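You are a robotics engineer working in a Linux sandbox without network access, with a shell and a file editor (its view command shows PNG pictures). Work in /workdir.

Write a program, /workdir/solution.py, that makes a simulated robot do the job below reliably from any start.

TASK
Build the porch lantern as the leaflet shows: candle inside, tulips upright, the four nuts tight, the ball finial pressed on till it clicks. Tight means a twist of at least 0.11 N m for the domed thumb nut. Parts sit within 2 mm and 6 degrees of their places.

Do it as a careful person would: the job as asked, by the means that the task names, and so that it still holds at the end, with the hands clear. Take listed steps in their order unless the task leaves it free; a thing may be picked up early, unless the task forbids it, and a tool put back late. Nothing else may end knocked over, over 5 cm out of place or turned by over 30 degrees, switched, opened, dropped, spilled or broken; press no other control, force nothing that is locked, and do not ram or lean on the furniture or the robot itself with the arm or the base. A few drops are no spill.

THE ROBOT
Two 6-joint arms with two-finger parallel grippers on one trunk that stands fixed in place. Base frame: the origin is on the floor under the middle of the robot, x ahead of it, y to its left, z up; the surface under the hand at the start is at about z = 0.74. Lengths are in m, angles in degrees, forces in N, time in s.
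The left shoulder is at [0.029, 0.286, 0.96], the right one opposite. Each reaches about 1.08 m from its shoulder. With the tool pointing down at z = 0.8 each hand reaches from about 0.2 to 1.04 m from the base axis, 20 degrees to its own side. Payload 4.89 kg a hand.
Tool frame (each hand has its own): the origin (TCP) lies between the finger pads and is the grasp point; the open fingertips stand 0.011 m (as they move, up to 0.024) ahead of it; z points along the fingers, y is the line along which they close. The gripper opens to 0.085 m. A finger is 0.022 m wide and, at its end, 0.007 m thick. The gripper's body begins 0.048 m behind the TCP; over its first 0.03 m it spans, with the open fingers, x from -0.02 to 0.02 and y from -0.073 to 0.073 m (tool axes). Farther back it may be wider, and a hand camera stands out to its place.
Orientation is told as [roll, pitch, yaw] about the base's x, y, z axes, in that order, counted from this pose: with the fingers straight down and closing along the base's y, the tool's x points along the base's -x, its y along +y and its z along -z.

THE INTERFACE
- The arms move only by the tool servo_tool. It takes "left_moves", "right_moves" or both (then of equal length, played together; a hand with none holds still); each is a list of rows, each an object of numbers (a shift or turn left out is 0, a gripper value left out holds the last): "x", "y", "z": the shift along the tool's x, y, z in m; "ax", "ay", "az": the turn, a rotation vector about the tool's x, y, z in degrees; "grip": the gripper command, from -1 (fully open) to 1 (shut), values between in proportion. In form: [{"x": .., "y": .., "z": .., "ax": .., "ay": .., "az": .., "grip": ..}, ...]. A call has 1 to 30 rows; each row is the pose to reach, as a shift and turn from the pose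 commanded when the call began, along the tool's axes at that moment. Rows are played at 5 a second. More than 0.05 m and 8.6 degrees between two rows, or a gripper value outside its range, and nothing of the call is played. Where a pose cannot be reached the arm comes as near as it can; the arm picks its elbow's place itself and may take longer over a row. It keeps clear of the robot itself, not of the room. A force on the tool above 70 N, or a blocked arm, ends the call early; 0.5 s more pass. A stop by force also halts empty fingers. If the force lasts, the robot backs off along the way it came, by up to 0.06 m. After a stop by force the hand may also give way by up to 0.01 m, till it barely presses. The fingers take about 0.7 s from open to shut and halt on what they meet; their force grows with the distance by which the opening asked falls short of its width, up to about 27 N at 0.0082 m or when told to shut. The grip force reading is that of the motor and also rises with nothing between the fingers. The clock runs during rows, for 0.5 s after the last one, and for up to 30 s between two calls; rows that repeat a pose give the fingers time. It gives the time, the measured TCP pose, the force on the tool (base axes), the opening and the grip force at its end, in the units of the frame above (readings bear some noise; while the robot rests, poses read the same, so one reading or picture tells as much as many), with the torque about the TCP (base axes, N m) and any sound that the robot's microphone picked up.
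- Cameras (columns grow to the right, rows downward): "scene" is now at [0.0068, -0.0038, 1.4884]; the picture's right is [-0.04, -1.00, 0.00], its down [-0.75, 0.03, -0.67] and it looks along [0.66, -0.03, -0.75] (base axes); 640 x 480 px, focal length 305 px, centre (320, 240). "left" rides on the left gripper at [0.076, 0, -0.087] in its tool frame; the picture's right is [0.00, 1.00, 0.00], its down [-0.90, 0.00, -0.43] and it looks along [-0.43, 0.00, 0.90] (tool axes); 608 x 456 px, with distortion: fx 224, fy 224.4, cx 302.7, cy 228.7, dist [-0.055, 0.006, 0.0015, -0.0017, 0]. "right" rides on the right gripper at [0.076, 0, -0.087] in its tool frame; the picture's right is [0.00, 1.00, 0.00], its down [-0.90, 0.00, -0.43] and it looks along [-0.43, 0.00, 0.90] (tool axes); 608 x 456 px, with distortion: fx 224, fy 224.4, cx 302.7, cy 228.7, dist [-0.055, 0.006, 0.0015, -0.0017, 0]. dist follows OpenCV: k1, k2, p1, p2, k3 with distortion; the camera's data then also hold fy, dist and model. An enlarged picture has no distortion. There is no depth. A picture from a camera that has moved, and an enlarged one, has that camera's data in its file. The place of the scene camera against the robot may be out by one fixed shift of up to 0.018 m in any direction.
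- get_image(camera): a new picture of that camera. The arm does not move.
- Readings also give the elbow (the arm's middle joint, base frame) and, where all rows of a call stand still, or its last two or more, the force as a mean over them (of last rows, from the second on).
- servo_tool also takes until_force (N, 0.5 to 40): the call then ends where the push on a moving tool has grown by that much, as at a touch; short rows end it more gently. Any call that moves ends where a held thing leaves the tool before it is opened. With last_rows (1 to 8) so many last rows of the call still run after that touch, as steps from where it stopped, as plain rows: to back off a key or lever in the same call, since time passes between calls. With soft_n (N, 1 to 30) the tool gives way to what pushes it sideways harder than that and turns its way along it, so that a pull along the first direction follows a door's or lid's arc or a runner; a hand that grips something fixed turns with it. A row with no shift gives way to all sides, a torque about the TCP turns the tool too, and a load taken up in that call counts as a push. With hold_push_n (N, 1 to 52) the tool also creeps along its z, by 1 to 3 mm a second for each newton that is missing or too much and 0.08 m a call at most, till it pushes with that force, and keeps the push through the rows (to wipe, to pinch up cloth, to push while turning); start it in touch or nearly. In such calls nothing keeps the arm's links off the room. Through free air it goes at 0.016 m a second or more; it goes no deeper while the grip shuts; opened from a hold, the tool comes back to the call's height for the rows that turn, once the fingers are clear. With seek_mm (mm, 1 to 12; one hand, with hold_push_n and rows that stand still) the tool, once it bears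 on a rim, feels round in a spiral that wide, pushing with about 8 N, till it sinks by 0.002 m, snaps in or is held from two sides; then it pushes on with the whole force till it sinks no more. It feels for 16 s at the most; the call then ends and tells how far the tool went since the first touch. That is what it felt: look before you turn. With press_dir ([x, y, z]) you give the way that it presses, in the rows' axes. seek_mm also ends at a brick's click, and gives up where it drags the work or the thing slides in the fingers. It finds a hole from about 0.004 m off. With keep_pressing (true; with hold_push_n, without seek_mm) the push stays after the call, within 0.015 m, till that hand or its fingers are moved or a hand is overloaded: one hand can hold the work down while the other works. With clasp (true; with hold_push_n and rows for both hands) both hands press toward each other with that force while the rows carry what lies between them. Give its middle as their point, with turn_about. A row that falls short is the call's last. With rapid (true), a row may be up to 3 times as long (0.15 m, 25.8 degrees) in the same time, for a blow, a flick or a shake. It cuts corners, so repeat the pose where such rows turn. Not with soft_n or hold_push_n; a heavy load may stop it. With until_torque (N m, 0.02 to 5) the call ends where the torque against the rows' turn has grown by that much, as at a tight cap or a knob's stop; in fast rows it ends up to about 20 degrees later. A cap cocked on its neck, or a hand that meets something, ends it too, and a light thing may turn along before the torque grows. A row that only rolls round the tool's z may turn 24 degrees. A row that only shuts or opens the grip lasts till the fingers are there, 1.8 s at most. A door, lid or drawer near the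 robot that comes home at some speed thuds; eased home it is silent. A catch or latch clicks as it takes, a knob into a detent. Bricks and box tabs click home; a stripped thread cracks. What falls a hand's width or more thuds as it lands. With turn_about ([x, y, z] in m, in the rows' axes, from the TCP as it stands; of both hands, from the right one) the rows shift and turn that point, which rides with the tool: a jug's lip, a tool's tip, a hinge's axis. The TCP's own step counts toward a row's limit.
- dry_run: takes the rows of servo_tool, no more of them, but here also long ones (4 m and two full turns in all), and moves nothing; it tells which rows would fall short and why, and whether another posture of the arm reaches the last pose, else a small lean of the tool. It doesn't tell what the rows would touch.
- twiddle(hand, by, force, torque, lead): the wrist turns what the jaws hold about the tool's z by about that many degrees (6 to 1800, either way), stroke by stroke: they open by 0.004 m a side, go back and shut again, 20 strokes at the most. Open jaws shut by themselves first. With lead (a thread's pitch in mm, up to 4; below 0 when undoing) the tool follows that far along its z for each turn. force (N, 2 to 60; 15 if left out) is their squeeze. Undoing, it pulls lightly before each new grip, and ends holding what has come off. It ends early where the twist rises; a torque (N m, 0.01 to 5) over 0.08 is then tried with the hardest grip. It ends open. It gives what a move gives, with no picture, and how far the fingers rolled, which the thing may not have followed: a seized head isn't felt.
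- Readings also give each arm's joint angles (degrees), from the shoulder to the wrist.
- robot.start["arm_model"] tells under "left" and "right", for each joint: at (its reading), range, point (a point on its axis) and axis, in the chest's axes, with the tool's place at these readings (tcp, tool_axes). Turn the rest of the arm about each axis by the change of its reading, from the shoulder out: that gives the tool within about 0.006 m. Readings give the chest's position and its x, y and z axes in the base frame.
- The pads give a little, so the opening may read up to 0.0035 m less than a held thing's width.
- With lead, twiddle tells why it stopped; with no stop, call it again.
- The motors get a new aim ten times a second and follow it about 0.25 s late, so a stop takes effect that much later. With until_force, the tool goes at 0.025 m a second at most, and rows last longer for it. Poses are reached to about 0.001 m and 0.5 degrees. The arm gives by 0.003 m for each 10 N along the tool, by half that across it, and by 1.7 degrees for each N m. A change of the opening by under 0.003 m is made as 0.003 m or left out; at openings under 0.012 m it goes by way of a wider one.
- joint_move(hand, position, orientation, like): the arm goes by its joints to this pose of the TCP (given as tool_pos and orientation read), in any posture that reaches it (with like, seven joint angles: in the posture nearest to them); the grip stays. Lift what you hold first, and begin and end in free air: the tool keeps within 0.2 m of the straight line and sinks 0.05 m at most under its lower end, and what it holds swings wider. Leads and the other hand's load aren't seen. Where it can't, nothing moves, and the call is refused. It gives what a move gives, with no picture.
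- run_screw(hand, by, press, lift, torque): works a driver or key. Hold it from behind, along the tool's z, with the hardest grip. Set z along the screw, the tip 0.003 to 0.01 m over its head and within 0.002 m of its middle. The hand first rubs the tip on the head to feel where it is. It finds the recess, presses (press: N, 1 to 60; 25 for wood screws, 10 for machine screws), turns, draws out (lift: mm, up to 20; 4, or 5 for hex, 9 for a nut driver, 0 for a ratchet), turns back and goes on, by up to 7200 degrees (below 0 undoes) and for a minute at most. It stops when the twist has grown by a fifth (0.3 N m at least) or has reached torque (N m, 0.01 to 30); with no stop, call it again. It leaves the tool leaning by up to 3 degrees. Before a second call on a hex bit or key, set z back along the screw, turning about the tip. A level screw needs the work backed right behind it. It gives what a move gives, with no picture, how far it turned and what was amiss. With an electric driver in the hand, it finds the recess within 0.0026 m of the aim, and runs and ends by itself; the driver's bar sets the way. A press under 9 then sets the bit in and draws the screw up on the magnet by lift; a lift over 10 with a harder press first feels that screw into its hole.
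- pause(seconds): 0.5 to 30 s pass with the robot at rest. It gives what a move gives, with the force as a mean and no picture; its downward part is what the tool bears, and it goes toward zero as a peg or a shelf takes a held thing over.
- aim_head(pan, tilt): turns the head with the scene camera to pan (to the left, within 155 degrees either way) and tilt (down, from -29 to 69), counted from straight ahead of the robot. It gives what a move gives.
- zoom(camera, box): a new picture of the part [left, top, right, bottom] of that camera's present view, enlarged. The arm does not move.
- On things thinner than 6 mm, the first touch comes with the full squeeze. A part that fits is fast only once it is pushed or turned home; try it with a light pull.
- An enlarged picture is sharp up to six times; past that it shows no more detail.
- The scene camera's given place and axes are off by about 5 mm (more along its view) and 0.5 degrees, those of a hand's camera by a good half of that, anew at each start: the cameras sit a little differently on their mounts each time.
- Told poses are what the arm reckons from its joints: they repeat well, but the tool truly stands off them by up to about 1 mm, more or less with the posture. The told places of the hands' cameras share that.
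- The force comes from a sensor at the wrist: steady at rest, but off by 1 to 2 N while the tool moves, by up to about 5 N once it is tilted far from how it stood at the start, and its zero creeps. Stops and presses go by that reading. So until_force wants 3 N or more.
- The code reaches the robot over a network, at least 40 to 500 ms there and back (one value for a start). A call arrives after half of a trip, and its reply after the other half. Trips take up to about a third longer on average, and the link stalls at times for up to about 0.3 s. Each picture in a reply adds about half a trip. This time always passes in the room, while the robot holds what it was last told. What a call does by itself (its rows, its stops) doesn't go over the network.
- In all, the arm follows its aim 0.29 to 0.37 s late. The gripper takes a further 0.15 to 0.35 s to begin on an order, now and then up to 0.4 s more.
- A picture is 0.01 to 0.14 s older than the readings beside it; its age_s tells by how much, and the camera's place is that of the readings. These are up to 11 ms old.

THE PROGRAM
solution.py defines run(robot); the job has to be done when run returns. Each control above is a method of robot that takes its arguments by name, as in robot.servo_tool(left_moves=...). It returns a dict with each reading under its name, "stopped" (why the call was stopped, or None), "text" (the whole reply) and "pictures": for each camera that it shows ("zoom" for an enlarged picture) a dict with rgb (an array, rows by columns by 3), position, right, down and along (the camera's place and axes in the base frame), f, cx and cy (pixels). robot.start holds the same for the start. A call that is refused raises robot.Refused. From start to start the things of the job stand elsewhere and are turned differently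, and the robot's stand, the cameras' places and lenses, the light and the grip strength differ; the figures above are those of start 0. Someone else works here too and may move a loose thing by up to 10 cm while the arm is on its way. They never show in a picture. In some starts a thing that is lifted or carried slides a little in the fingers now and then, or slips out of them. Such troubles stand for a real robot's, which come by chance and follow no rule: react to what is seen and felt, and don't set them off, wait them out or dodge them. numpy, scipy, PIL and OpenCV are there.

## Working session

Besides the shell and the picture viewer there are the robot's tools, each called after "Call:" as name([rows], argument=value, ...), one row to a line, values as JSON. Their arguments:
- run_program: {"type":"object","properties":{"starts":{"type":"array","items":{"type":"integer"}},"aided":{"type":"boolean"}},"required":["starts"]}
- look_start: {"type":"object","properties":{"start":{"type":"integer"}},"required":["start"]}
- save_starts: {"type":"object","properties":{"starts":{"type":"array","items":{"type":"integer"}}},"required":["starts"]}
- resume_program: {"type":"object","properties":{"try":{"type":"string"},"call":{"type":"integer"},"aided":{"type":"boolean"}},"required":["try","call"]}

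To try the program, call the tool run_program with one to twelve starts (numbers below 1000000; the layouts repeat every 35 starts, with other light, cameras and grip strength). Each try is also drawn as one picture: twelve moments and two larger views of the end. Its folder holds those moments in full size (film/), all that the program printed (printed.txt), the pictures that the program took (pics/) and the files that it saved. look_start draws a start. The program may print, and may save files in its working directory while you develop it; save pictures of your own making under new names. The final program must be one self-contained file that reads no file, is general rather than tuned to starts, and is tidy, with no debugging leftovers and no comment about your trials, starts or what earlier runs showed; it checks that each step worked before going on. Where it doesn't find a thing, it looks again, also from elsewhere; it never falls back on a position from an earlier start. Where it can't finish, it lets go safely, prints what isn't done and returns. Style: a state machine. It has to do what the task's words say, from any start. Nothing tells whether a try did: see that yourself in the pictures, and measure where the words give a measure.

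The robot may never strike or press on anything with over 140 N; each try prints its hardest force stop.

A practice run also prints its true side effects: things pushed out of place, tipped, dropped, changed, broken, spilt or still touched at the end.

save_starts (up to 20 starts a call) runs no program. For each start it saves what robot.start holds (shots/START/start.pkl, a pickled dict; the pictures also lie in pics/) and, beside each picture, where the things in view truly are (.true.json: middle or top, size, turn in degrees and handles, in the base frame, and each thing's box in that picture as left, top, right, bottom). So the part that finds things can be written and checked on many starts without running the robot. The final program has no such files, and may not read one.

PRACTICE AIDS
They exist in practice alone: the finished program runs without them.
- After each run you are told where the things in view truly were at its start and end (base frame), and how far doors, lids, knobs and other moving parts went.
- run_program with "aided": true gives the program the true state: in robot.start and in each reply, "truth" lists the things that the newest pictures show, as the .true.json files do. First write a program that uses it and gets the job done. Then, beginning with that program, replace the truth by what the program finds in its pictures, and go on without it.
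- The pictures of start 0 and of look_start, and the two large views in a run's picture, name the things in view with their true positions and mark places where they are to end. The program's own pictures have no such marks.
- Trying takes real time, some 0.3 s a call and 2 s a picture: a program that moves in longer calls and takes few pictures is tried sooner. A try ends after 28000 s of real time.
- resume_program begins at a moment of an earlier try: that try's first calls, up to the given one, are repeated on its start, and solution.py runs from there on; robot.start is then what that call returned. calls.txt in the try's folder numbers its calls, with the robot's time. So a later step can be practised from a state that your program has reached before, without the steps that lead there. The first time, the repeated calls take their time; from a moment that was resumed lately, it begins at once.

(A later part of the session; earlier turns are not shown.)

```bash
cd /workdir; cat src/h_job.py
```

```text
# ---------------------------------------------------------------- the job

TOUCH, FIRM = 4.0, 10.0     # N
PRESS = 32.0                # N, the most that the finial is pressed with
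PITCH = 0.8                 # of the rods' thread
TIGHT, SNUG, AMPLE = 0.11, 0.13, 0.15       # N m: the twist that a nut needs, the one aimed at, and the most tried
SETBACKS = 12               # that are put up with for one place of the lantern
FEELERS = np.array([(0, 0), (0, 0), (1, 0), (-1, 0), (0, 1), (0, -1), (1.8, 0), (-1.8, 0)])     # in the tool's x, y


class Job:
    """The state machine. Each state is a method that returns the next one, or None at the end."""

    def __init__(self, robot):
        self.station = Station(robot)
        self.bench = self.station.bench
        self.steps = leaflet_order()
        self.slot = self.plan = None
        self.views = []         # close pictures of the part that is about to be taken
        self.approaches = 0     # times that it lay otherwise than the fingers had come for it
        self.clearings = 0      # times that a part was moved away from the lantern before its turn
        self.setbacks = 0       # troubles since a part was last fitted
        self.misses = 0         # times that the held part has missed its place
        self.hunts = 0          # searches since a part was last lost or fitted
        self.proud = 0.0        # how far over its seat the part at hand was last seen
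        self.fast = False       # whether the nut at hand is tight, or the finial has clicked

    def advance(self, state):
        try:
            return state()
        except (Trouble, ArithmeticError, LookupError, ValueError, cv2.error) as trouble:
            log(f"{state.__name__}: {trouble}")
            note("" if isinstance(trouble, Trouble) else "EXCEPTION " + traceback.format_exc())
            self.setbacks += 1
            if state in (self.abort, self.finish):
                return self.report
            return self.abort if self.setbacks > SETBACKS + 3 else self.recover

    @property
    def arm(self):
        return self.plan.arm

    @property
    def held(self):
        """The part in the hand, where it is now."""
        return Thing(self.arm.held.shape, self.arm.T @ self.arm.held.T)

    def survey(self):
        self.station.find_mat()
        self.station.survey()
        return self.choose

    def choose(self):
        """Picks the next place to fill, and a part that is handy for it and least needed for the others."""
        self.steps = [step for step in self.steps if step]
        if not self.steps or self.setbacks > SETBACKS:
            return self.finish
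        self.slot = max(self.steps[0], key=lambda slot: (self.bench.base @ slot.T)[0, 3])
        things = [thing for thing in self.bench.loose if thing.shape is self.slot.shape]
        if self.bench.lost or not things:
            return self.hunt
        if self.clearing():
            return self.locate
        arms, planners = self.station.arms, [Planner(self.station, thing) for thing in things]
        plans = list(filter(None, (planner.plan(arms, self.slot) for planner in planners)))
        if not plans:
            self.station.unbar()
            self.bench.lose(things[0])
            self.plan = None
            raise Trouble(f"no way to take a {self.slot.shape.name}")
        uses = {planner.thing: sum(bool(planner.fitting(arms, slot)) for slot in self.steps[0] if slot is not self.slot)
                for planner in planners}
        self.plan, self.misses = max(plans, key=lambda plan: plan.worth - 10 * uses[plan.thing]), 0
        return self.locate

    def clearing(self):
        """Plans to move a small part that the lantern would shut in as it grows; tells whether there is one."""
        station, bench = self.station, self.bench
        for thing in bench.near_lantern() if self.slot.shape not in SMALL and self.clearings < 8 else ():
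            if Planner(station, thing, bench.foreseen()).is_shut_in():
                planner = Planner(station, thing)
                self.plan = planner.staging(station.arms, None) or planner.freeing(station.arms)
                if self.plan:
                    self.clearings += 1
                    return True
        return False

    def hunt(self):
        """Looks for missing parts: round where they were last seen, and then all over the bench."""
        station, bench = self.station, self.bench
        if bench.lost:
            spot = bench.lost.pop().middle * (1, 1, 0) + bench.mat[2, 3] * Z
            views = station.overviews(spot, 190, (0, 110 * np.sign(spot[1] - bench.base[1, 3])))
            places = lambda shape: bench.around(spot, 150, step_for(shape))
        else:
            self.hunts += 1
            if self.hunts > 4:
                return self.finish
            yaw = (0, 100, -100, 50)[self.hunts - 1]
            views = [view for x, y in itertools.product((-90, 90), (-330, -110, 110, 330))
                     for view in station.overviews(apply(bench.mat, (x, y, 0)), 170, (yaw,))]
            places = lambda shape: bench.everywhere(step_for(shape), 120)
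        bench.verify(views)
        for shape in KIT:
            bench.search(views, shape, places(shape), True, PLAUSIBLE if shape in SMALL or self.hunts > 2 else SURE)
        bench.lost = [thing for thing in bench.lost if bench.missing(thing.shape)]
        return self.choose

    def locate(self):
        """Measures the part from above, with the hand that is to take it."""
        station, arm, thing = self.station, self.station.employ(self.arm), self.plan.thing
        yaw = yaw_of(thing.T @ self.plan.grip.T) + 180 - yaw_of(self.bench.mat)
        self.views, self.approaches = station.peer(arm, thing, yaw), 0
        if self.views:
            station.measure(self.views, thing)
        return self.approach

    def approach(self):
        """Brings the fingers just before the part and measures it again; if it lies otherwise, they come anew."""
        station, arm, thing = self.station, self.arm, self.plan.thing
        plan = Planner(station, thing).plan([arm], self.slot if self.slot.shape is thing.shape else None)
        if plan is None:
            raise Trouble(f"no way to take the {thing.shape.name}")
        self.plan, planned, take = plan, thing.T, thing.T @ plan.grip.T
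        note("plan", "fit" if plan.slot else "stage", desc(plan.grip.T), desc(take), plan.worth)
        arm.set_opening(plan.grip.gape)
        station.travel(arm, moved(take, z=-BACK))
        self.views = station.measure(self.views[-2:] + [arm.look(around(thing, 10))], thing)
        if not thing.shape.spin:
            thing.T = pose(thing.T[:3, 3], swing(planned[:3, 2], thing.T[:3, 2]) @ planned[:3, :3])
        distance, angle = gap(take, thing.T @ plan.grip.T)
        if distance < 5 and angle < 12:
            return self.grasp
        self.approaches += 1
        if self.approaches == 3:
            raise Trouble(f"the {thing.shape.name} keeps shifting")
        return self.approach

    def grasp(self):
        arm, thing, grip = self.arm, self.plan.thing, self.plan.grip
        take = thing.T @ grip.T
        arm.settle(moved(take, z=-BACK), 0.8)
        near = moved(take, z=-4)
        touched = arm.play(arm.line(near, 4.5) + arm.line(take, 1.5, near) + [take], until_force=TOUCH)
        note("met" if touched else "free", desc(inverse(take) @ arm.T))
        if touched and gap(arm.T, take)[0] > 2.5:
            arm.barred.append(take)
            raise Trouble(f"the fingers met something on the way to the {thing.shape.name}")
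        if not grip.width:
            return self.push
        arm.shut_on(grip.width)
        note("grasp", arm.read("grip_force"), arm.opening, grip.width, arm.force, desc(inverse(take) @ arm.T))
        self.take_over()
        return self.draw if self.plan.drawn else self.lift

    def take_over(self):
        """Makes sure that the fingers hold the part, and counts it as held from now on."""
        arm, thing = self.arm, self.plan.thing
        if not self.gripping():
            raise Trouble(f"the fingers missed the {thing.shape.name}")
        self.bench.loose.remove(thing)
        arm.taken = inverse(arm.T) @ thing.T
        arm.held = Thing(thing.shape, arm.taken)

    def draw(self):
        """Draws the gripped part along the bench, to where there is more room round it."""
        shift = (self.plan.goal - self.held.T)[:3, 3]
        self.arm.go(shifted(self.arm.T, (shift[2] + 1) * Z), 4)
        self.arm.go(shifted(self.arm.T, shift * (1, 1, 0)), 4)
        return self.leave

    def push(self):
        """Pushes the part along the bench with the shut fingers, and then looks where it has rolled."""
        arm, thing = self.arm, self.plan.thing
        arm.play(arm.line(shifted(arm.T, (self.plan.goal - thing.T)[:3, 3] * (1, 1, 0)), 4), until_force=TOUCH)
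        arm.rise(50)
        thing.T = self.plan.goal
        self.bench.lose(thing)
        self.setbacks += 1
        return self.choose

    def lift(self):
        self.arm.go(shifted(self.arm.T, 30 * Z), 10)
        self.station.measure_held(self.arm)
        if self.has_slid():
            return self.put_back
        return self.carry if self.plan.slot else self.set_down

    def put_back(self):
        """Lowers a part that has slid far down in the fingers to where it was, to take it anew."""
        arm, was = self.arm, self.plan.thing.T
        drop = self.held.T[2, 3] - was[2, 3]
        arm.play(arm.line(shifted(arm.T, -(drop + 5) * Z), 1.2), until_force=TOUCH)
        if self.held.T[2, 3] > was[2, 3] + 12:
            arm.go(shifted(arm.T, 20 * Z), 10)
            return self.carry if self.plan.slot else self.set_down
        self.plan.goal = was
        return self.leave

    def gripping(self):
        return -3.5 - self.plan.grip.give < self.arm.opening - self.plan.grip.width < 2.5

    def has_slid(self):
        """Whether the part has slid or swung so far in the fingers that it is worth taking it anew."""
        distance, angle = gap(inverse(self.arm.taken), self.plan.grip.T)
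        return (distance > 8 or angle * self.arm.held.shape.radius > 160) and self.setbacks < SETBACKS / 2

    def planner(self):
        """A planner for the part in the hand, and the grip that it now has."""
        grip = self.plan.grip
        return Planner(self.station, self.held), Grip(inverse(self.arm.held.T), grip.width, grip.gape)

    def carry(self):
        (planner, grip), slot = self.planner(), self.slot
        puts = planner.puts(self.arm, grip, spun(slot.shape, self.bench.base @ slot.T))
        if not puts:
            raise Trouble(f"no way to put the {slot.shape.name}")
        self.plan.goal = inverse(self.bench.base) @ puts[0][1]
        clear = self.bench.skyline() - (self.bench.base @ slot.T)[2, 3]
        if not self.station.try_travel(self.arm, self.over_seat(clear + 28)):
            self.station.travel(self.arm, self.over_seat(clear + 15))
        return self.align

    def over_seat(self, height):
        """The tool pose that has the held part at a height over its seat."""
        feeler = self.arm.T[:3, :2] @ FEELERS[self.misses % len(FEELERS)] * (1, 1, 0)
        return shifted(self.bench.base @ self.plan.goal, height * Z + feeler) @ inverse(self.arm.held.T)

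    def height(self):
        return float(self.held.T[2, 3] - (self.bench.base @ self.slot.T)[2, 3])

    def align(self):
        """Looks at the part and its place together, until the part hangs right over it."""
        arm, slot = self.arm, self.slot
        for _ in range(5):
            self.station.measure_both(arm, slot.T[:3, 3] + slot.entry * Z)
            if slot.shape is PANEL and self.has_slid():
                return self.set_aside
            goal, over = self.over_seat(slot.entry + 5), self.height() - slot.entry
            aside, angle = norm((self.held.T - goal @ arm.held.T)[:2, 3]), gap(arm.T, goal)[1]
            note("align", aside, angle, over)
            if over > 50:
                arm.settle(self.over_seat(self.height()), 1.5)
                arm.go(self.over_seat(slot.entry + 25), 12)
                continue
            if over < 3:
                arm.go(shifted(arm.T, (6 - over) * Z))
            arm.settle(goal, 0.4)
            if aside < 2.5 and angle < 1.5:
                return self.insert
        raise Trouble(f"the {slot.shape.name} could not be lined up")

    def lower(self, force, *stretches):
        """Lowers the held part through (height over its seat, step) till it meets a force; tells whether it did."""
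        poses, start = [], self.arm.T
        for height, step in stretches:
            if self.over_seat(height)[2, 3] < start[2, 3]:
                poses += self.arm.line(self.over_seat(height), step, start)
                start = poses[-1]
        stop = self.arm.play(poses + [start], until_force=force)
        note("lower", bool(stop), round(self.height(), 2), self.arm.force, self.arm.read("torque"))
        return bool(stop)

    def insert(self):
        """Feels the part into its place; if it lands on a rim, it goes up again to be lined up anew."""
        slot = self.slot
        self.arm.heard, self.fast, engaged = "", False, slot.entry - 12
        if engaged > 6:
            if not self.lower(TOUCH, (engaged, 1.6)) or self.height() < engaged + 6:
                for _ in range(3):
                    if self.height() > slot.sunk and self.gripping():
                        self.lower(FIRM, (5, 5.0), (-4, 1.5))
        elif self.lower(TOUCH, (-4, 1.2)) and slot.shape is NUT and slot.sunk < self.height() < slot.entry - 0.5:
            self.lower(FIRM, (-4, 1.2))
        if not self.gripping():
            return self.release
        if self.height() > slot.sunk:
            return self.missed
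        return {NUT: self.run_down, FINIAL: self.press}.get(slot.shape, self.release)

    def missed(self):
        arm, slot = self.arm, self.slot
        self.misses += 1
        if self.misses % len(FEELERS) == 0:
            raise Trouble(f"the {slot.shape.name} sticks {self.height():.1f} mm over its seat")
        arm.go(shifted(arm.T, (slot.entry + 8 - self.height()) * Z), 8)
        return self.align

    def twist(self, angle, torque, lead=0.0):
        """Turns the nut between the fingers, and tells whether it has stood the torque."""
        reply = self.arm.call("twiddle", hand=self.arm.side, by=angle, force=27, torque=torque, lead=lead)
        note("twiddle", angle, torque, reply["fingers rolled"], reply["strokes"], reply["stopped"])
        return "torque asked" in (reply["stopped"] or "")

    def run_down(self):
        """Runs the nut down its rod, until it bears on the frame."""
        self.arm.held = None
        for _ in range(4):
            if self.twist(1800, SNUG, PITCH):
                break
        return self.release

    def tighten(self):
        """Turns the nut on until the wrist feels that it is tight."""
        self.straddle(0.0)
        felt = 0.0
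        for angle in (30, 90, 270, 720):
            if felt < SNUG:
                self.twist(angle, AMPLE)
                felt = max(felt, self.strain())
        log(f"the nut stands {felt:.2f} N m")
        self.fast = felt >= TIGHT
        self.setbacks += not self.fast
        return self.release

    def strain(self):
        """Turns the nut in small steps with the hardest grip, and tells the greatest twist felt."""
        arm, felt = self.arm, []
        start, idle = arm.T, arm.read("torque")[2]
        arm.shut_on(self.plan.grip.width)
        for angle in range(3, 31, 3):
            arm.play([start @ level(0, 0, 0, angle)] * 2)
            felt.append(arm.read("torque")[2])
            if felt[-1] - idle > AMPLE:
                break
        note("strain", arm.read("grip_force"), idle, np.array(felt))
        arm.set_opening(self.plan.grip.gape)
        note("unloaded", arm.read("torque")[2])
        return max(felt) - (idle + arm.read("torque")[2]) / 2

    def ease_off(self):
        """Turns a nut that has stuck high on its rod back a little, to run it down anew."""
        self.setbacks += 1
        self.straddle(self.proud)
        self.twist(-200, 2 * AMPLE, -PITCH)
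        return self.run_down

    def straddle(self, height):
        """Brings the open fingers round the nut on its rod, closing across the lantern's diagonal if they can."""
        arm, seat = self.arm, shifted(self.bench.base @ self.slot.T, height * Z)
        grip = grips(Thing(NUT, seat), seat[2, 3], 0)[0].T
        takes = [seat @ level(0, 0, 0, yaw) @ grip for yaw in (45, 225, 135, 315)]
        for take in sorted(takes[:2], key=lambda T: gap(T, arm.T)[1]) + takes[2:]:
            solved = arm.chain.solve(take)
            if solved and abs(solved[0][5]) < 135 and self.station.try_travel(arm, shifted(take, 33 * Z)):
                self.station.find_lantern(arm, self.slot)
                take = shifted(take, (self.bench.base @ self.slot.T - seat)[:3, 3] * (1, 1, 0))
                arm.settle(shifted(take, 20 * Z), 0.4)
                if not arm.play(arm.line(take, 3.0) + [take], until_force=TOUCH):
                    return
        raise Trouble("no way to get round the nut")

    def press(self):
        """Pushes the finial on, as far as the fingers' hold on it allows."""
        self.lower(PRESS, (-6, 0.6))
        self.fast = self.arm.clicked
        return self.release

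    def push_home(self):
        """Presses on the finial with the shut fingers till it clicks."""
        arm, seat = self.arm, self.bench.base @ self.slot.T
        crown = Thing(FINIAL, seat).top
        axes = swing(arm.T[:3, 2], -Z) @ arm.T[:3, :3]
        at = lambda height: pose((*seat[:2, 3], crown + fingertip(0) + height), axes)
        arm.set_opening(0)
        self.station.travel(arm, at(22))
        arm.settle(at(14), 0.6)
        pressed = arm.play(arm.line(at(-14), 1.0), until_force=PRESS)
        note("push", pressed, arm.heard, arm.T[2, 3] - at(0)[2, 3])
        self.fast = arm.clicked or bool(pressed)
        self.setbacks += not self.fast
        arm.go(at(25), 8)
        return self.release

    def let_go(self):
        arm = self.arm
        arm.set_opening(self.plan.grip.gape)
        arm.held = None
        arm.rise(50)

    def release(self):
        self.let_go()
        return self.check

    def check(self):
        """Looks whether the part sits in its place; if it doesn't, it is taken anew."""
        bench, slot, shape = self.bench, self.slot, self.slot.shape
        best = self.station.measure_fitted(self.arm, slot)
        off = inverse(bench.base @ slot.T) @ best.T
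        self.proud, in_line = off[2, 3], norm(off[:2, 3]) < 3.0 and angle_between(off[:3, 2], Z) < 5
        if best.merit < 0.3:
            bench.lose(Thing(shape, bench.base @ slot.T))
            raise Trouble(f"the {shape.name} is not in its place")
        if shape in SMALL and in_line and self.proud < slot.sunk and not self.fast:
            if self.setbacks > SETBACKS:
                return self.finish
            return self.push_home if shape is FINIAL else self.tighten if self.proud < 2.0 else self.ease_off
        if not in_line or self.proud > 3.5:
            bench.add(shape, best.T)
            raise Trouble(f"the {shape.name} does not sit right")
        bench.fitted.append(Thing(shape, slot.T))
        self.steps[0].remove(slot)
        self.setbacks = self.hunts = 0
        self.station.unbar()
        log(f"fitted a {shape.name}")
        return self.choose

    def set_down(self):
        """Leaves the held part on a free spot of the mat, to be taken anew."""
        arm, goal = self.arm, self.plan.goal
        above = lambda height: shifted(goal, height * Z) @ inverse(arm.held.T)
        self.station.travel(arm, above(25))
        self.station.measure_held(arm)
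        arm.go(above(6), 8)
        arm.play(arm.line(above(-12), 0.8), until_force=3.0)
        note("down", self.held.bottom - self.bench.mat[2, 3], arm.force)
        return self.leave

    def leave(self):
        shape = self.arm.held.shape
        self.plan.thing = self.bench.add(shape, unspun(shape, self.plan.goal))
        self.setbacks += 0.5
        if shape is PANEL and self.setbacks < SETBACKS:
            return self.regrip
        self.let_go()
        return self.choose

    def regrip(self):
        """Takes a standing panel anew without letting it topple: the fingers part a little and slide along it."""
        arm, thing = self.arm, self.plan.thing
        same_side = lambda *how: [grip for grip in grips(*how) if (thing.T @ grip.T)[:3, 1] @ arm.T[:3, 1] > 0]
        self.plan = Planner(self.station, thing).fitting([arm], self.slot, same_side) or self.plan
        arm.set_opening(13)
        arm.held = None
        arm.go(thing.T @ self.plan.grip.T, 6)
        arm.shut_on(self.plan.grip.width)
        self.station.measure([arm.look(around(thing, 14))], thing)
        thing.T = shifted(thing.T, (self.bench.floor(thing.middle) - thing.bottom) * Z)
        self.take_over()
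        return self.lift

    def recover(self):
        """Brings the working hand up and clear, and looks at what has become of things."""
        station, bench = self.station, self.bench
        if not bench.surveyed:
            return self.survey
        if self.plan is None:
            return self.choose
        arm, spot = self.arm, self.plan.thing.middle
        if arm.held and self.gripping():
            again = self.plan.slot and int(self.setbacks) % 2 and self.setbacks <= SETBACKS
            return self.retry if again else self.set_aside
        if arm.held:
            spot = self.held.middle
            bench.lose(self.held)
            arm.held = None
        elif self.setbacks > 2:
            arm.barred.append(self.plan.thing.T @ self.plan.grip.T)
        if arm.T[2, 3] < bench.skyline() + 40:
            arm.set_opening(max(arm.opening, self.plan.grip.gape))
            arm.play(arm.line(shifted(arm.T, (bench.skyline() + 45 - arm.T[2, 3]) * Z), 12))
        self.plan = None
        if not bench.lost:
            bench.verify(station.overviews(spot * (1, 1, 0) + bench.mat[2, 3] * Z, 190, (0,)))
        return self.choose

    def raise_load(self):
        self.arm.go(shifted(self.arm.T, max(self.bench.skyline() + 30 - self.held.bottom, 5) * Z), 8)

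    def retry(self):
        """Looks round, and goes on with the part that is still in the hand."""
        self.raise_load()
        view = self.arm.look(apply(self.bench.base, rectangle(200, 200, 0)))
        view.blockers.append((self.arm.held.shape.solids, self.held.T, 2.0))
        self.bench.verify([view])
        return self.carry

    def set_aside(self):
        """Finds a spot for the part that is still in the hand."""
        self.raise_load()
        (planner, grip), shape = self.planner(), self.arm.held.shape
        put = planner.setting_down(self.arm, grip, 0.0) or planner.setting_down(self.arm, grip, LYING.get(shape, 90.0))
        if put is None:
            raise Trouble(f"no room to set the {shape.name} down")
        self.plan.goal, self.plan.slot = put[1], None
        return self.set_down

    def abort(self):
        """Lowers whatever is still in a hand till it rests on something, and lets it go."""
        for arm in self.station.arms:
            if arm.held:
                drop = Thing(arm.held.shape, arm.T @ arm.held.T).bottom - self.bench.mat[2, 3] + MAT_THICKNESS
                arm.play(arm.line(shifted(arm.T, -drop * Z), 4.0), until_force=TOUCH)
                self.let_go()
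        return self.finish

    def finish(self):
        for arm in self.station.arms if self.bench.mat is not None else ():
            self.station.park(arm)
        return self.report

    def report(self):
        undone = [slot.shape.name for step in self.steps for slot in step]
        log("not done: " + ", ".join(undone) if undone else "the lantern is built")


def run(robot):
    job = Job(robot)
    state = job.survey
    while state:
        state = job.advance(state)
```

```bash
cd /workdir; cat src/c_vision.py
```

```text
# ---------------------------------------------------------------- pictures and model fitting

# For each colour: the range of red over blue, and of green over both less a share of the former.
COLOURS = {"blue": ((-0.7, -0.1), (-0.05, 0.19)), "wood": ((0.23, 0.9), (-0.06, 0.085)),
           "walnut": ((0.15, 1.2), (-0.4, -0.045)), "brass": ((0.1, 3.0), (0.09, 0.7)),
           "green": ((-0.6, 0.1), (0.16, 0.7)), "wax": ((0.02, 0.31), (0.01, 0.11)),
           "paper": ((-0.12, 0.24), (-0.05, 0.12))}
MAT_TONE = np.float32([0, -0.35, 0.05])     # the mat's colour ratios for a camera without a colour cast


def toned(rgb):
    """Log brightness and two log colour ratios."""
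    return np.log(rgb + 14) @ np.float32([[1 / 3, 1 / 3, 1 / 3], [1, 0, -1], [-0.7, 1.4, -0.7]]).T


def told_pose(picture):
    axes = np.column_stack([picture[k] for k in ("right", "down", "along")])
    return pose(1000 * np.asarray(picture["position"]), Rotation.from_matrix(axes).as_matrix())


class View:
    """A picture without distortion, with its camera's pose and the bodies that block its sight."""

    def __init__(self, picture, told=None, correction=np.eye(4), blockers=(), cast=np.zeros(3, np.float32)):
        self.told = told_pose(picture) if told is None else told
        self.T = self.told @ correction
        self.f, self.centre = picture["f"], np.array([picture["cx"], picture["cy"]]) - 0.5
        self.rgb = np.ascontiguousarray(picture["rgb"])
        self.size = np.array(self.rgb.shape[1::-1])
        self.blockers, self.cast = list(blockers), cast
        self.cache = {}

    @property
    def eye(self):
        return self.T[:3, 3]

    def project(self, points):
        q = (np.asarray(points) - self.eye) @ self.T[:3, :3]
        depth = np.maximum(q[..., 2], 1.0)
        return self.f * q[..., :2] / depth[..., None] + self.centre, depth

    def rays(self, pixels):
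        xy = (np.asarray(pixels, float) - self.centre) / self.f
        return unit(np.concatenate([xy, np.ones_like(xy[..., :1])], axis=-1) @ self.T[:3, :3].T)

    def on_plane(self, pixels, z):
        rays = self.rays(pixels)
        return self.eye + rays * ((z - self.eye[2]) / rays[..., 2:])

    def inside(self, pixels, margin=3):
        return ((pixels >= margin) & (pixels < self.size - 1 - margin)).all(axis=-1)

    def smoothed(self, blur):
        if blur not in self.cache:
            self.cache[blur] = cv2.GaussianBlur(self.rgb.astype(np.float32), (0, 0), blur)
        return self.cache[blur]

    def balance(self, points):
        """Measures the camera's colour cast at points on the mat, where that is bare."""
        pixels = self.project(points)[0]
        tones = sample(toned(self.smoothed(2.0)), pixels[:, None])[self.inside(pixels), 0]
        bare = tones[(tones[:, 0] > 3.7) & (tones[:, 1] < -0.1)]
        if len(bare) > 100:
            self.cast, self.cache = (np.median(bare, axis=0) - MAT_TONE) * np.float32([0, 1, 1]), {}
        return self.cast

    def coloured(self, colour):
        """How much each pixel looks like the colour, from 0 to 1."""
        if colour not in self.cache:
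            _, warm, green = cv2.split(toned(self.smoothed(1.0)) - self.cast)
            out = np.ones_like(warm)
            for value, (low, high), soft in zip((warm, green - 0.15 * warm), COLOURS[colour], (0.1, 0.04)):
                out *= np.clip(0.5 + np.minimum(value - low, high - value) / soft, 0, 1)
            self.cache[colour] = out
        return self.cache[colour]

    def edginess(self, shade, spread):
        """For eight edge directions: how strong an edge lies within `spread` pixels, from 0 to 255."""
        key = (shade, spread)
        if key not in self.cache:
            tones = toned(self.smoothed(1.0 if spread < 8 else 2.0)) * np.float32([shade, 1, 1])
            gx, gy = (cv2.Sobel(tones, -1, *order) / 4 for order in ((1, 0), (0, 1)))
            whole = np.sum(gx * gx + gy * gy, axis=2) + 1e-9
            strength, layers = whole / (whole + (0.08 if spread < 8 else 0.05) ** 2), []
            disc = cv2.getStructuringElement(cv2.MORPH_ELLIPSE, (2 * spread - 1,) * 2)
            for a in np.arange(8) * np.pi / 8:
                share = np.sum((gx * np.float32(np.cos(a)) + gy * np.float32(np.sin(a))) ** 2, axis=2) / whole
                layer = np.uint8(255 * strength * share ** 4 + 0.5)
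                layers.append(cv2.blur(cv2.dilate(layer, disc), (spread | 1,) * 2))
            self.cache[key] = np.array(layers)
        return self.cache[key]

    def hidden(self, points, things):
        return hidden_from(self.eye, points, list(things) + self.blockers)


def hidden_from(eye, points, things):
    """Which points lie behind the given (solids, pose, margin)."""
    out = np.zeros(len(points), bool)
    middle = points.mean(axis=0)
    spread = np.linalg.norm(points - middle, axis=1).max()
    for solids, T, grow in things:
        back = inverse(T)
        local, own_eye, centre = apply(back, points), apply(back, eye), apply(back, middle)
        for solid in solids:
            if solid.hides(centre[None], own_eye, spread + grow + 1)[0]:
                out |= solid.hides(local, own_eye, grow)
    return out


def sample(image, pixels):
    flat = pixels.reshape(len(pixels), -1, 2).astype(np.float32)
    out = cv2.remap(image, flat, None, cv2.INTER_LINEAR, borderMode=cv2.BORDER_REPLICATE)
    return out.reshape(pixels.shape[:-1] + image.shape[2:])


def outline(view, shape, T, others=()):
    """The visible edge samples of a part: points in its frame, pixels and edge normals."""
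    local, tangents = shape.samples(apply(inverse(T), view.eye))
    points = apply(T, local)
    pixels, depth = view.project(points)
    along = view.project(points + 0.5 * tangents @ T[:3, :3].T)[0] - pixels
    keep = view.inside(pixels) & (depth > 20) & (np.linalg.norm(along, axis=1) * depth / view.f > 0.12)
    if keep.any():
        keep[keep] = ~view.hidden(points[keep], [(shape.solids, T, -0.15), *others])
    along = unit(along[keep])
    return local[keep], pixels[keep], np.c_[-along[:, 1], along[:, 0]]


@dataclass
class Edges:
    """For each sample of a model: the nearest steps in the picture across its edge."""
    view: View
    local: np.ndarray
    normals: np.ndarray
    places: np.ndarray
    strengths: np.ndarray
    scale: float

    def misses(self, T):
        return self.places - np.sum(self.view.project(apply(T, self.local))[0] * self.normals, axis=1)[:, None]

    def pull(self, T, width):
        """Miss (px) and weight of each sample, its candidate steps weighed by their nearness."""
        misses = self.misses(T)
        likely = self.strengths * np.exp(-0.5 * (misses / width) ** 2)
        total = likely.sum(axis=1)
        return (likely * misses).sum(axis=1) / (total + 1e-9), total / (total + 0.15)

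    def slopes(self, T, pivot):
        """How each miss changes as the part shifts (mm) and turns (degrees) about the pivot."""
        points = apply(T, self.local)
        pixels, depth = self.view.project(points)
        lean = np.sum((pixels - self.view.centre) * self.normals, axis=1)
        push = (np.c_[self.view.f * self.normals, -lean] / depth[:, None]) @ self.view.T[:3, :3].T
        return np.c_[push, np.radians(np.cross(points - pivot, push))]

    def support(self, T):
        width = max(1.3, 0.35 * self.scale)
        return (self.strengths * np.exp(-0.5 * (self.misses(T) / width) ** 2)).max(axis=1)


def steepest(slopes, near):
    """Where the plain colours change fastest near the given steps, which a log scale puts too far in the dark."""
    rows, last = np.arange(len(near))[:, None, None], slopes.shape[1] - 1
    window = slopes[rows, np.clip(near[..., None] + np.arange(-2, 3), 0, last)]
    window = np.sum(window * window[:, :, 2:3], axis=3)
    top = 1 + np.argmax(window[..., 1:4], axis=2)
    before, peak, after = (np.take_along_axis(window, top[..., None] + k, axis=2)[..., 0] for k in (-1, 0, 1))
    return near + top - 2 + np.clip(0.5 * (before - after) / np.minimum(before - 2 * peak + after, -1e-6), -0.6, 0.6)


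def find_edges(view, shape, T, reach, others=()):
    local, pixels, normals = outline(view, shape, T, others)
    if len(local) < 6:
        return None
    scale = view.f / float(np.median(view.project(apply(T, local))[1]))
    span = max(5.0, reach * scale)
    stride = max(1.0, span / 24)
    steps = np.arange(-np.ceil(span / stride) - 1, np.ceil(span / stride) + 2) * stride
    along = np.c_[normals[:, 1], -normals[:, 0]]
    smooth = view.smoothed(1.0 if stride < 1.6 else 2.0)
    lanes = [pixels[:, None] + steps[None, :, None] * normals[:, None] + side * along[:, None]
             for side in (-2.0, 0.0, 2.0)]
    profile = np.mean([sample(smooth, lane) for lane in lanes], axis=0)
    tones = toned(profile) * [shape.shade, 1, 1]
    slope = np.linalg.norm(tones[:, 2:] - tones[:, :-2], axis=2)
    before, peak, after = slope[:, :-2], slope[:, 1:-1], slope[:, 2:]
    strength = np.where((peak > before) & (peak >= after), peak ** 2 / (peak ** 2 + 0.06 ** 2), 0)
    strength *= np.sqrt(peak / (peak.max(axis=1, keepdims=True) + 1e-6))
    best = np.argsort(-strength, axis=1)[:, :5]
    places = steps[1] + stride * steepest(profile[:, 2:] - profile[:, :-2], best + 1)
    places += np.sum(pixels * normals, axis=1)[:, None]
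    return Edges(view, local, normals, places, np.take_along_axis(strength, best, axis=1), scale)


def nudged(T, step, pivot):
    R = turn(step[3:])
    return pose(pivot + R @ (T[:3, 3] - pivot) + step[:3], R @ T[:3, :3])


@dataclass
class Fit:
    T: np.ndarray
    score: float = 0.0
    count: int = 0
    colour: float = 0.0

    @property
    def merit(self):
        return self.score * min(1.0, self.colour / 0.6) * min(1.0, self.count / 25)

    @property
    def evidence(self):
        """The merit with a bonus for explaining more edges, for choosing between poses of one part."""
        return self.merit * (self.count / 100) ** 0.15


def colour_share(views, shape, T, others=()):
    """How much of what can be seen of the part has its colour."""
    points, shares = apply(T, shape.filling), []
    for view in views:
        pixels = view.project(points)[0]
        seen = view.inside(pixels) & ~view.hidden(points, others)
        if seen.any():
            shares.append(sample(view.coloured(shape.colour), pixels[seen][:, None])[:, 0])
    return float(np.concatenate(shares).mean()) if shares else 0.0


def fit(views, shape, guess, slack, reach, others=(), pivot=None, axes=np.eye(3)):
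    """Moves a part's model from a guessed pose onto the edges in the pictures.

    slack: how far the guess may be off along (mm) and about (degrees) the given axes.
    reach: how far (mm) to look for edges at first. pivot: the point of the part that slack is about.
    """
    T, edges = guess.copy(), []
    pivot = shape.middle if pivot is None else pivot
    frame = np.kron(np.eye(2), axes)
    stiffness = frame @ np.diag(1 / np.asarray(slack, float) ** 2) @ frame.T
    reaches = [reach]
    while reaches[-1] > 1.0:
        reaches.append(reaches[-1] * 0.5)
    for reach in reaches:
        edges = [e for e in (find_edges(v, shape, T, reach * 1.5, others) for v in views) if e]
        if not edges:
            return Fit(guess)
        for share in (0.7, 0.6, 0.5, 0.4, 0.35):
            centre = apply(T, pivot)
            off = np.r_[centre - apply(guess, pivot), rotvec(T[:3, :3] @ guess[:3, :3].T)]
            A, b = stiffness.copy(), -stiffness @ off
            if not shape.spin:
                A[3:, 3:] += 1e4 * np.outer(T[:3, 2], T[:3, 2])
            for e in edges:
                width = max(1.0, share * reach * e.scale)
                miss, weight = e.pull(T, width)
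                J = e.slopes(T, centre)
                weight = weight / max(1.5, 0.5 * e.scale, width) ** 2
                A += J.T @ (J * weight[:, None])
                b += J.T @ (weight * miss)
            T = nudged(T, np.linalg.solve(A, b), centre)
    support = np.concatenate([e.support(T) for e in edges])
    return Fit(T, float(support.mean()), len(support), colour_share(views, shape, T, others))


def look_up(view, image, places, points, layers=None):
    """Sum of an image's values at the points put at each place, and how many fell in the picture."""
    if len(places) > 4000:
        return np.hstack([look_up(view, image, some, points, layers) for some in np.array_split(places, 2)])
    axes = view.T[:3, :3].astype(np.float32)
    q = ((places - view.eye).astype(np.float32) @ axes)[:, None] + points.astype(np.float32) @ axes
    zoom = view.f / np.maximum(q[..., 2], 1)
    u, v = ((q[..., k] * zoom + np.float32(view.centre[k] + 0.5)).astype(np.int32) for k in (0, 1))
    seen = (u >= 0) & (u < view.size[0]) & (v >= 0) & (v < view.size[1])
    u, v = u * seen, v * seen
    return ((image[v, u] if layers is None else image[layers, v, u]) * seen).sum(axis=1), seen.sum(axis=1)


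def edge_layers(along):
    return np.round(np.arctan2(along[:, 0], -along[:, 1]) * 8 / np.pi).astype(int) % 8


def spread_for(view, step, depth):
    return int(np.clip(round(0.7 * step * view.f / depth), 2, 14))


def likeness(views, shape, T, step, others):
    """How well the pictures bear out all visible edges of a part that is within a step of its place."""
    values = []
    for view in views:
        local, pixels, normals = outline(view, shape, T, others)
        if len(local):
            layers = view.edginess(shape.shade, spread_for(view, step, norm(view.eye - T[:3, 3])))
            u, v = np.round(pixels).astype(int).T
            values.append(layers[edge_layers(np.c_[normals[:, 1], -normals[:, 0]]), v, u])
    values = np.concatenate(values) if values else np.zeros(0)
    return float(values.sum() / 255 / max(len(values), 25))


def scan(views, shape, stances, places, step, keep, others=()):
    """Tries a part in each stance at each place, and returns the likeliest poses, well apart."""
    found = []
    for stance in stances:
        filling = apply(stance, shape.filling[:12])
        total, count = np.sum([look_up(v, v.coloured(shape.colour), places, filling) for v in views], axis=0)
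        colour = total / np.maximum(count, 8)
        spots, colour = places[colour > 0.35], np.minimum(1, colour[colour > 0.35] / 0.7)
        if not len(spots):
            continue
        eye = apply(inverse(stance), (1, 1, 5000))
        points, tangents = shape.samples(eye)
        tangents = tangents @ stance[:3, :3].T
        seen = ~np.any([solid.hides(points, eye, -0.15) for solid in shape.solids], axis=0)
        seen &= np.abs(tangents[:, 2]) < 0.95
        pick = np.flatnonzero(seen)[np.linspace(0, seen.sum() - 1, min(seen.sum(), 48)).astype(int)]
        points, tangents = apply(stance, points[pick]), tangents[pick]
        total, count = np.zeros(len(spots)), np.zeros(len(spots))
        for view in views:
            middle = spots.mean(axis=0) if len(places) < 2000 else view.on_plane(view.size / 2, spots[0, 2])
            pixels, depth = view.project(points + middle)
            layers = edge_layers(view.project(points + middle + tangents)[0] - pixels)
            edges = view.edginess(shape.shade, spread_for(view, step, np.median(depth)))
            part, number = look_up(view, edges, spots, points, layers)
            total, count = total + part / 255, count + number
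        score = total / np.maximum(count, 0.8 * len(points)) * colour
        for _ in range(3 * keep):
            best = int(np.argmax(score))
            if score[best] < 0.15:
                break
            found.append((score[best], colour[best], shifted(stance, spots[best])))
            score[np.linalg.norm(spots - spots[best], axis=1) < 3 * step] = 0
    leading, poses = [], []
    for item in sorted(found, key=lambda item: -item[0]):
        middles = np.reshape([apply(T, shape.middle) for _, _, T in leading], (-1, 3))
        if np.sum(np.linalg.norm(middles - apply(item[2], shape.middle), axis=1) < shape.radius / 2) < 20:
            leading.append(item)
            if len(leading) == 12 * keep:
                break
    for _, _, T in sorted(leading, key=lambda item: -item[1] * likeness(views, shape, item[2], step, others)):
        near = [P for P in poses if norm(apply(P, shape.middle) - apply(T, shape.middle)) < 3 * step]
        if len(near) < 3 and all(gap(P, T)[1] > 35 for P in near):
            poses.append(T)
            if len(poses) == keep:
                break
    return poses


def calibrate(views, shape, guess, correction):
    """Finds a camera's mounting error together with a level part's pose from several views of it."""
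    T = guess.copy()
    stiffness = np.diag(1 / np.array([30, 30, 30, 0.1, 0.1, 30, 3, 3, 3, 0.4, 0.4, 0.4]) ** 2)
    sightings = []
    for view in views:
        view.T = view.told @ correction
        first = fit([view], shape, guess, (6, 6, 4, 0.5, 0.5, 3), 8)
        if first.score > 0.35:
            sightings.append((find_edges(view, shape, first.T, 1.5), first.T))
    if len(sightings) < max(5, len(views) - 2):
        return None, None
    marks = [(e, e.pull(own, max(1.0, 0.4 * e.scale)), own) for e, own in sightings]
    goals = [np.sum(e.view.project(apply(own, e.local))[0] * e.normals, axis=1) + miss
             for e, (miss, _), own in marks]
    for _ in range(5):
        off = np.r_[np.zeros(3), rotvec(swing(Z, T[:3, 2])), correction[:3, 3], rotvec(correction[:3, :3])]
        A, b = stiffness.copy(), -stiffness @ off
        for (e, (_, weight), _), goal in zip(marks, goals):
            e.view.T = e.view.told @ correction
            miss = goal - np.sum(e.view.project(apply(T, e.local))[0] * e.normals, axis=1)
            own = -e.slopes(T, e.view.eye)
            J = np.c_[e.slopes(T, T[:3, 3]), own[:, :3] @ e.view.T[:3, :3], own[:, 3:] @ e.view.T[:3, :3]]
            A += J.T @ (J * weight[:, None]) / 4
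            b += J.T @ (weight * miss) / 4
        step = np.linalg.solve(A, b)
        T = nudged(T, step[:6], T[:3, 3])
        correction = correction @ pose(step[6:9], turn(step[9:]))
    for view in views:
        view.T = view.told @ correction
    return correction, T
```

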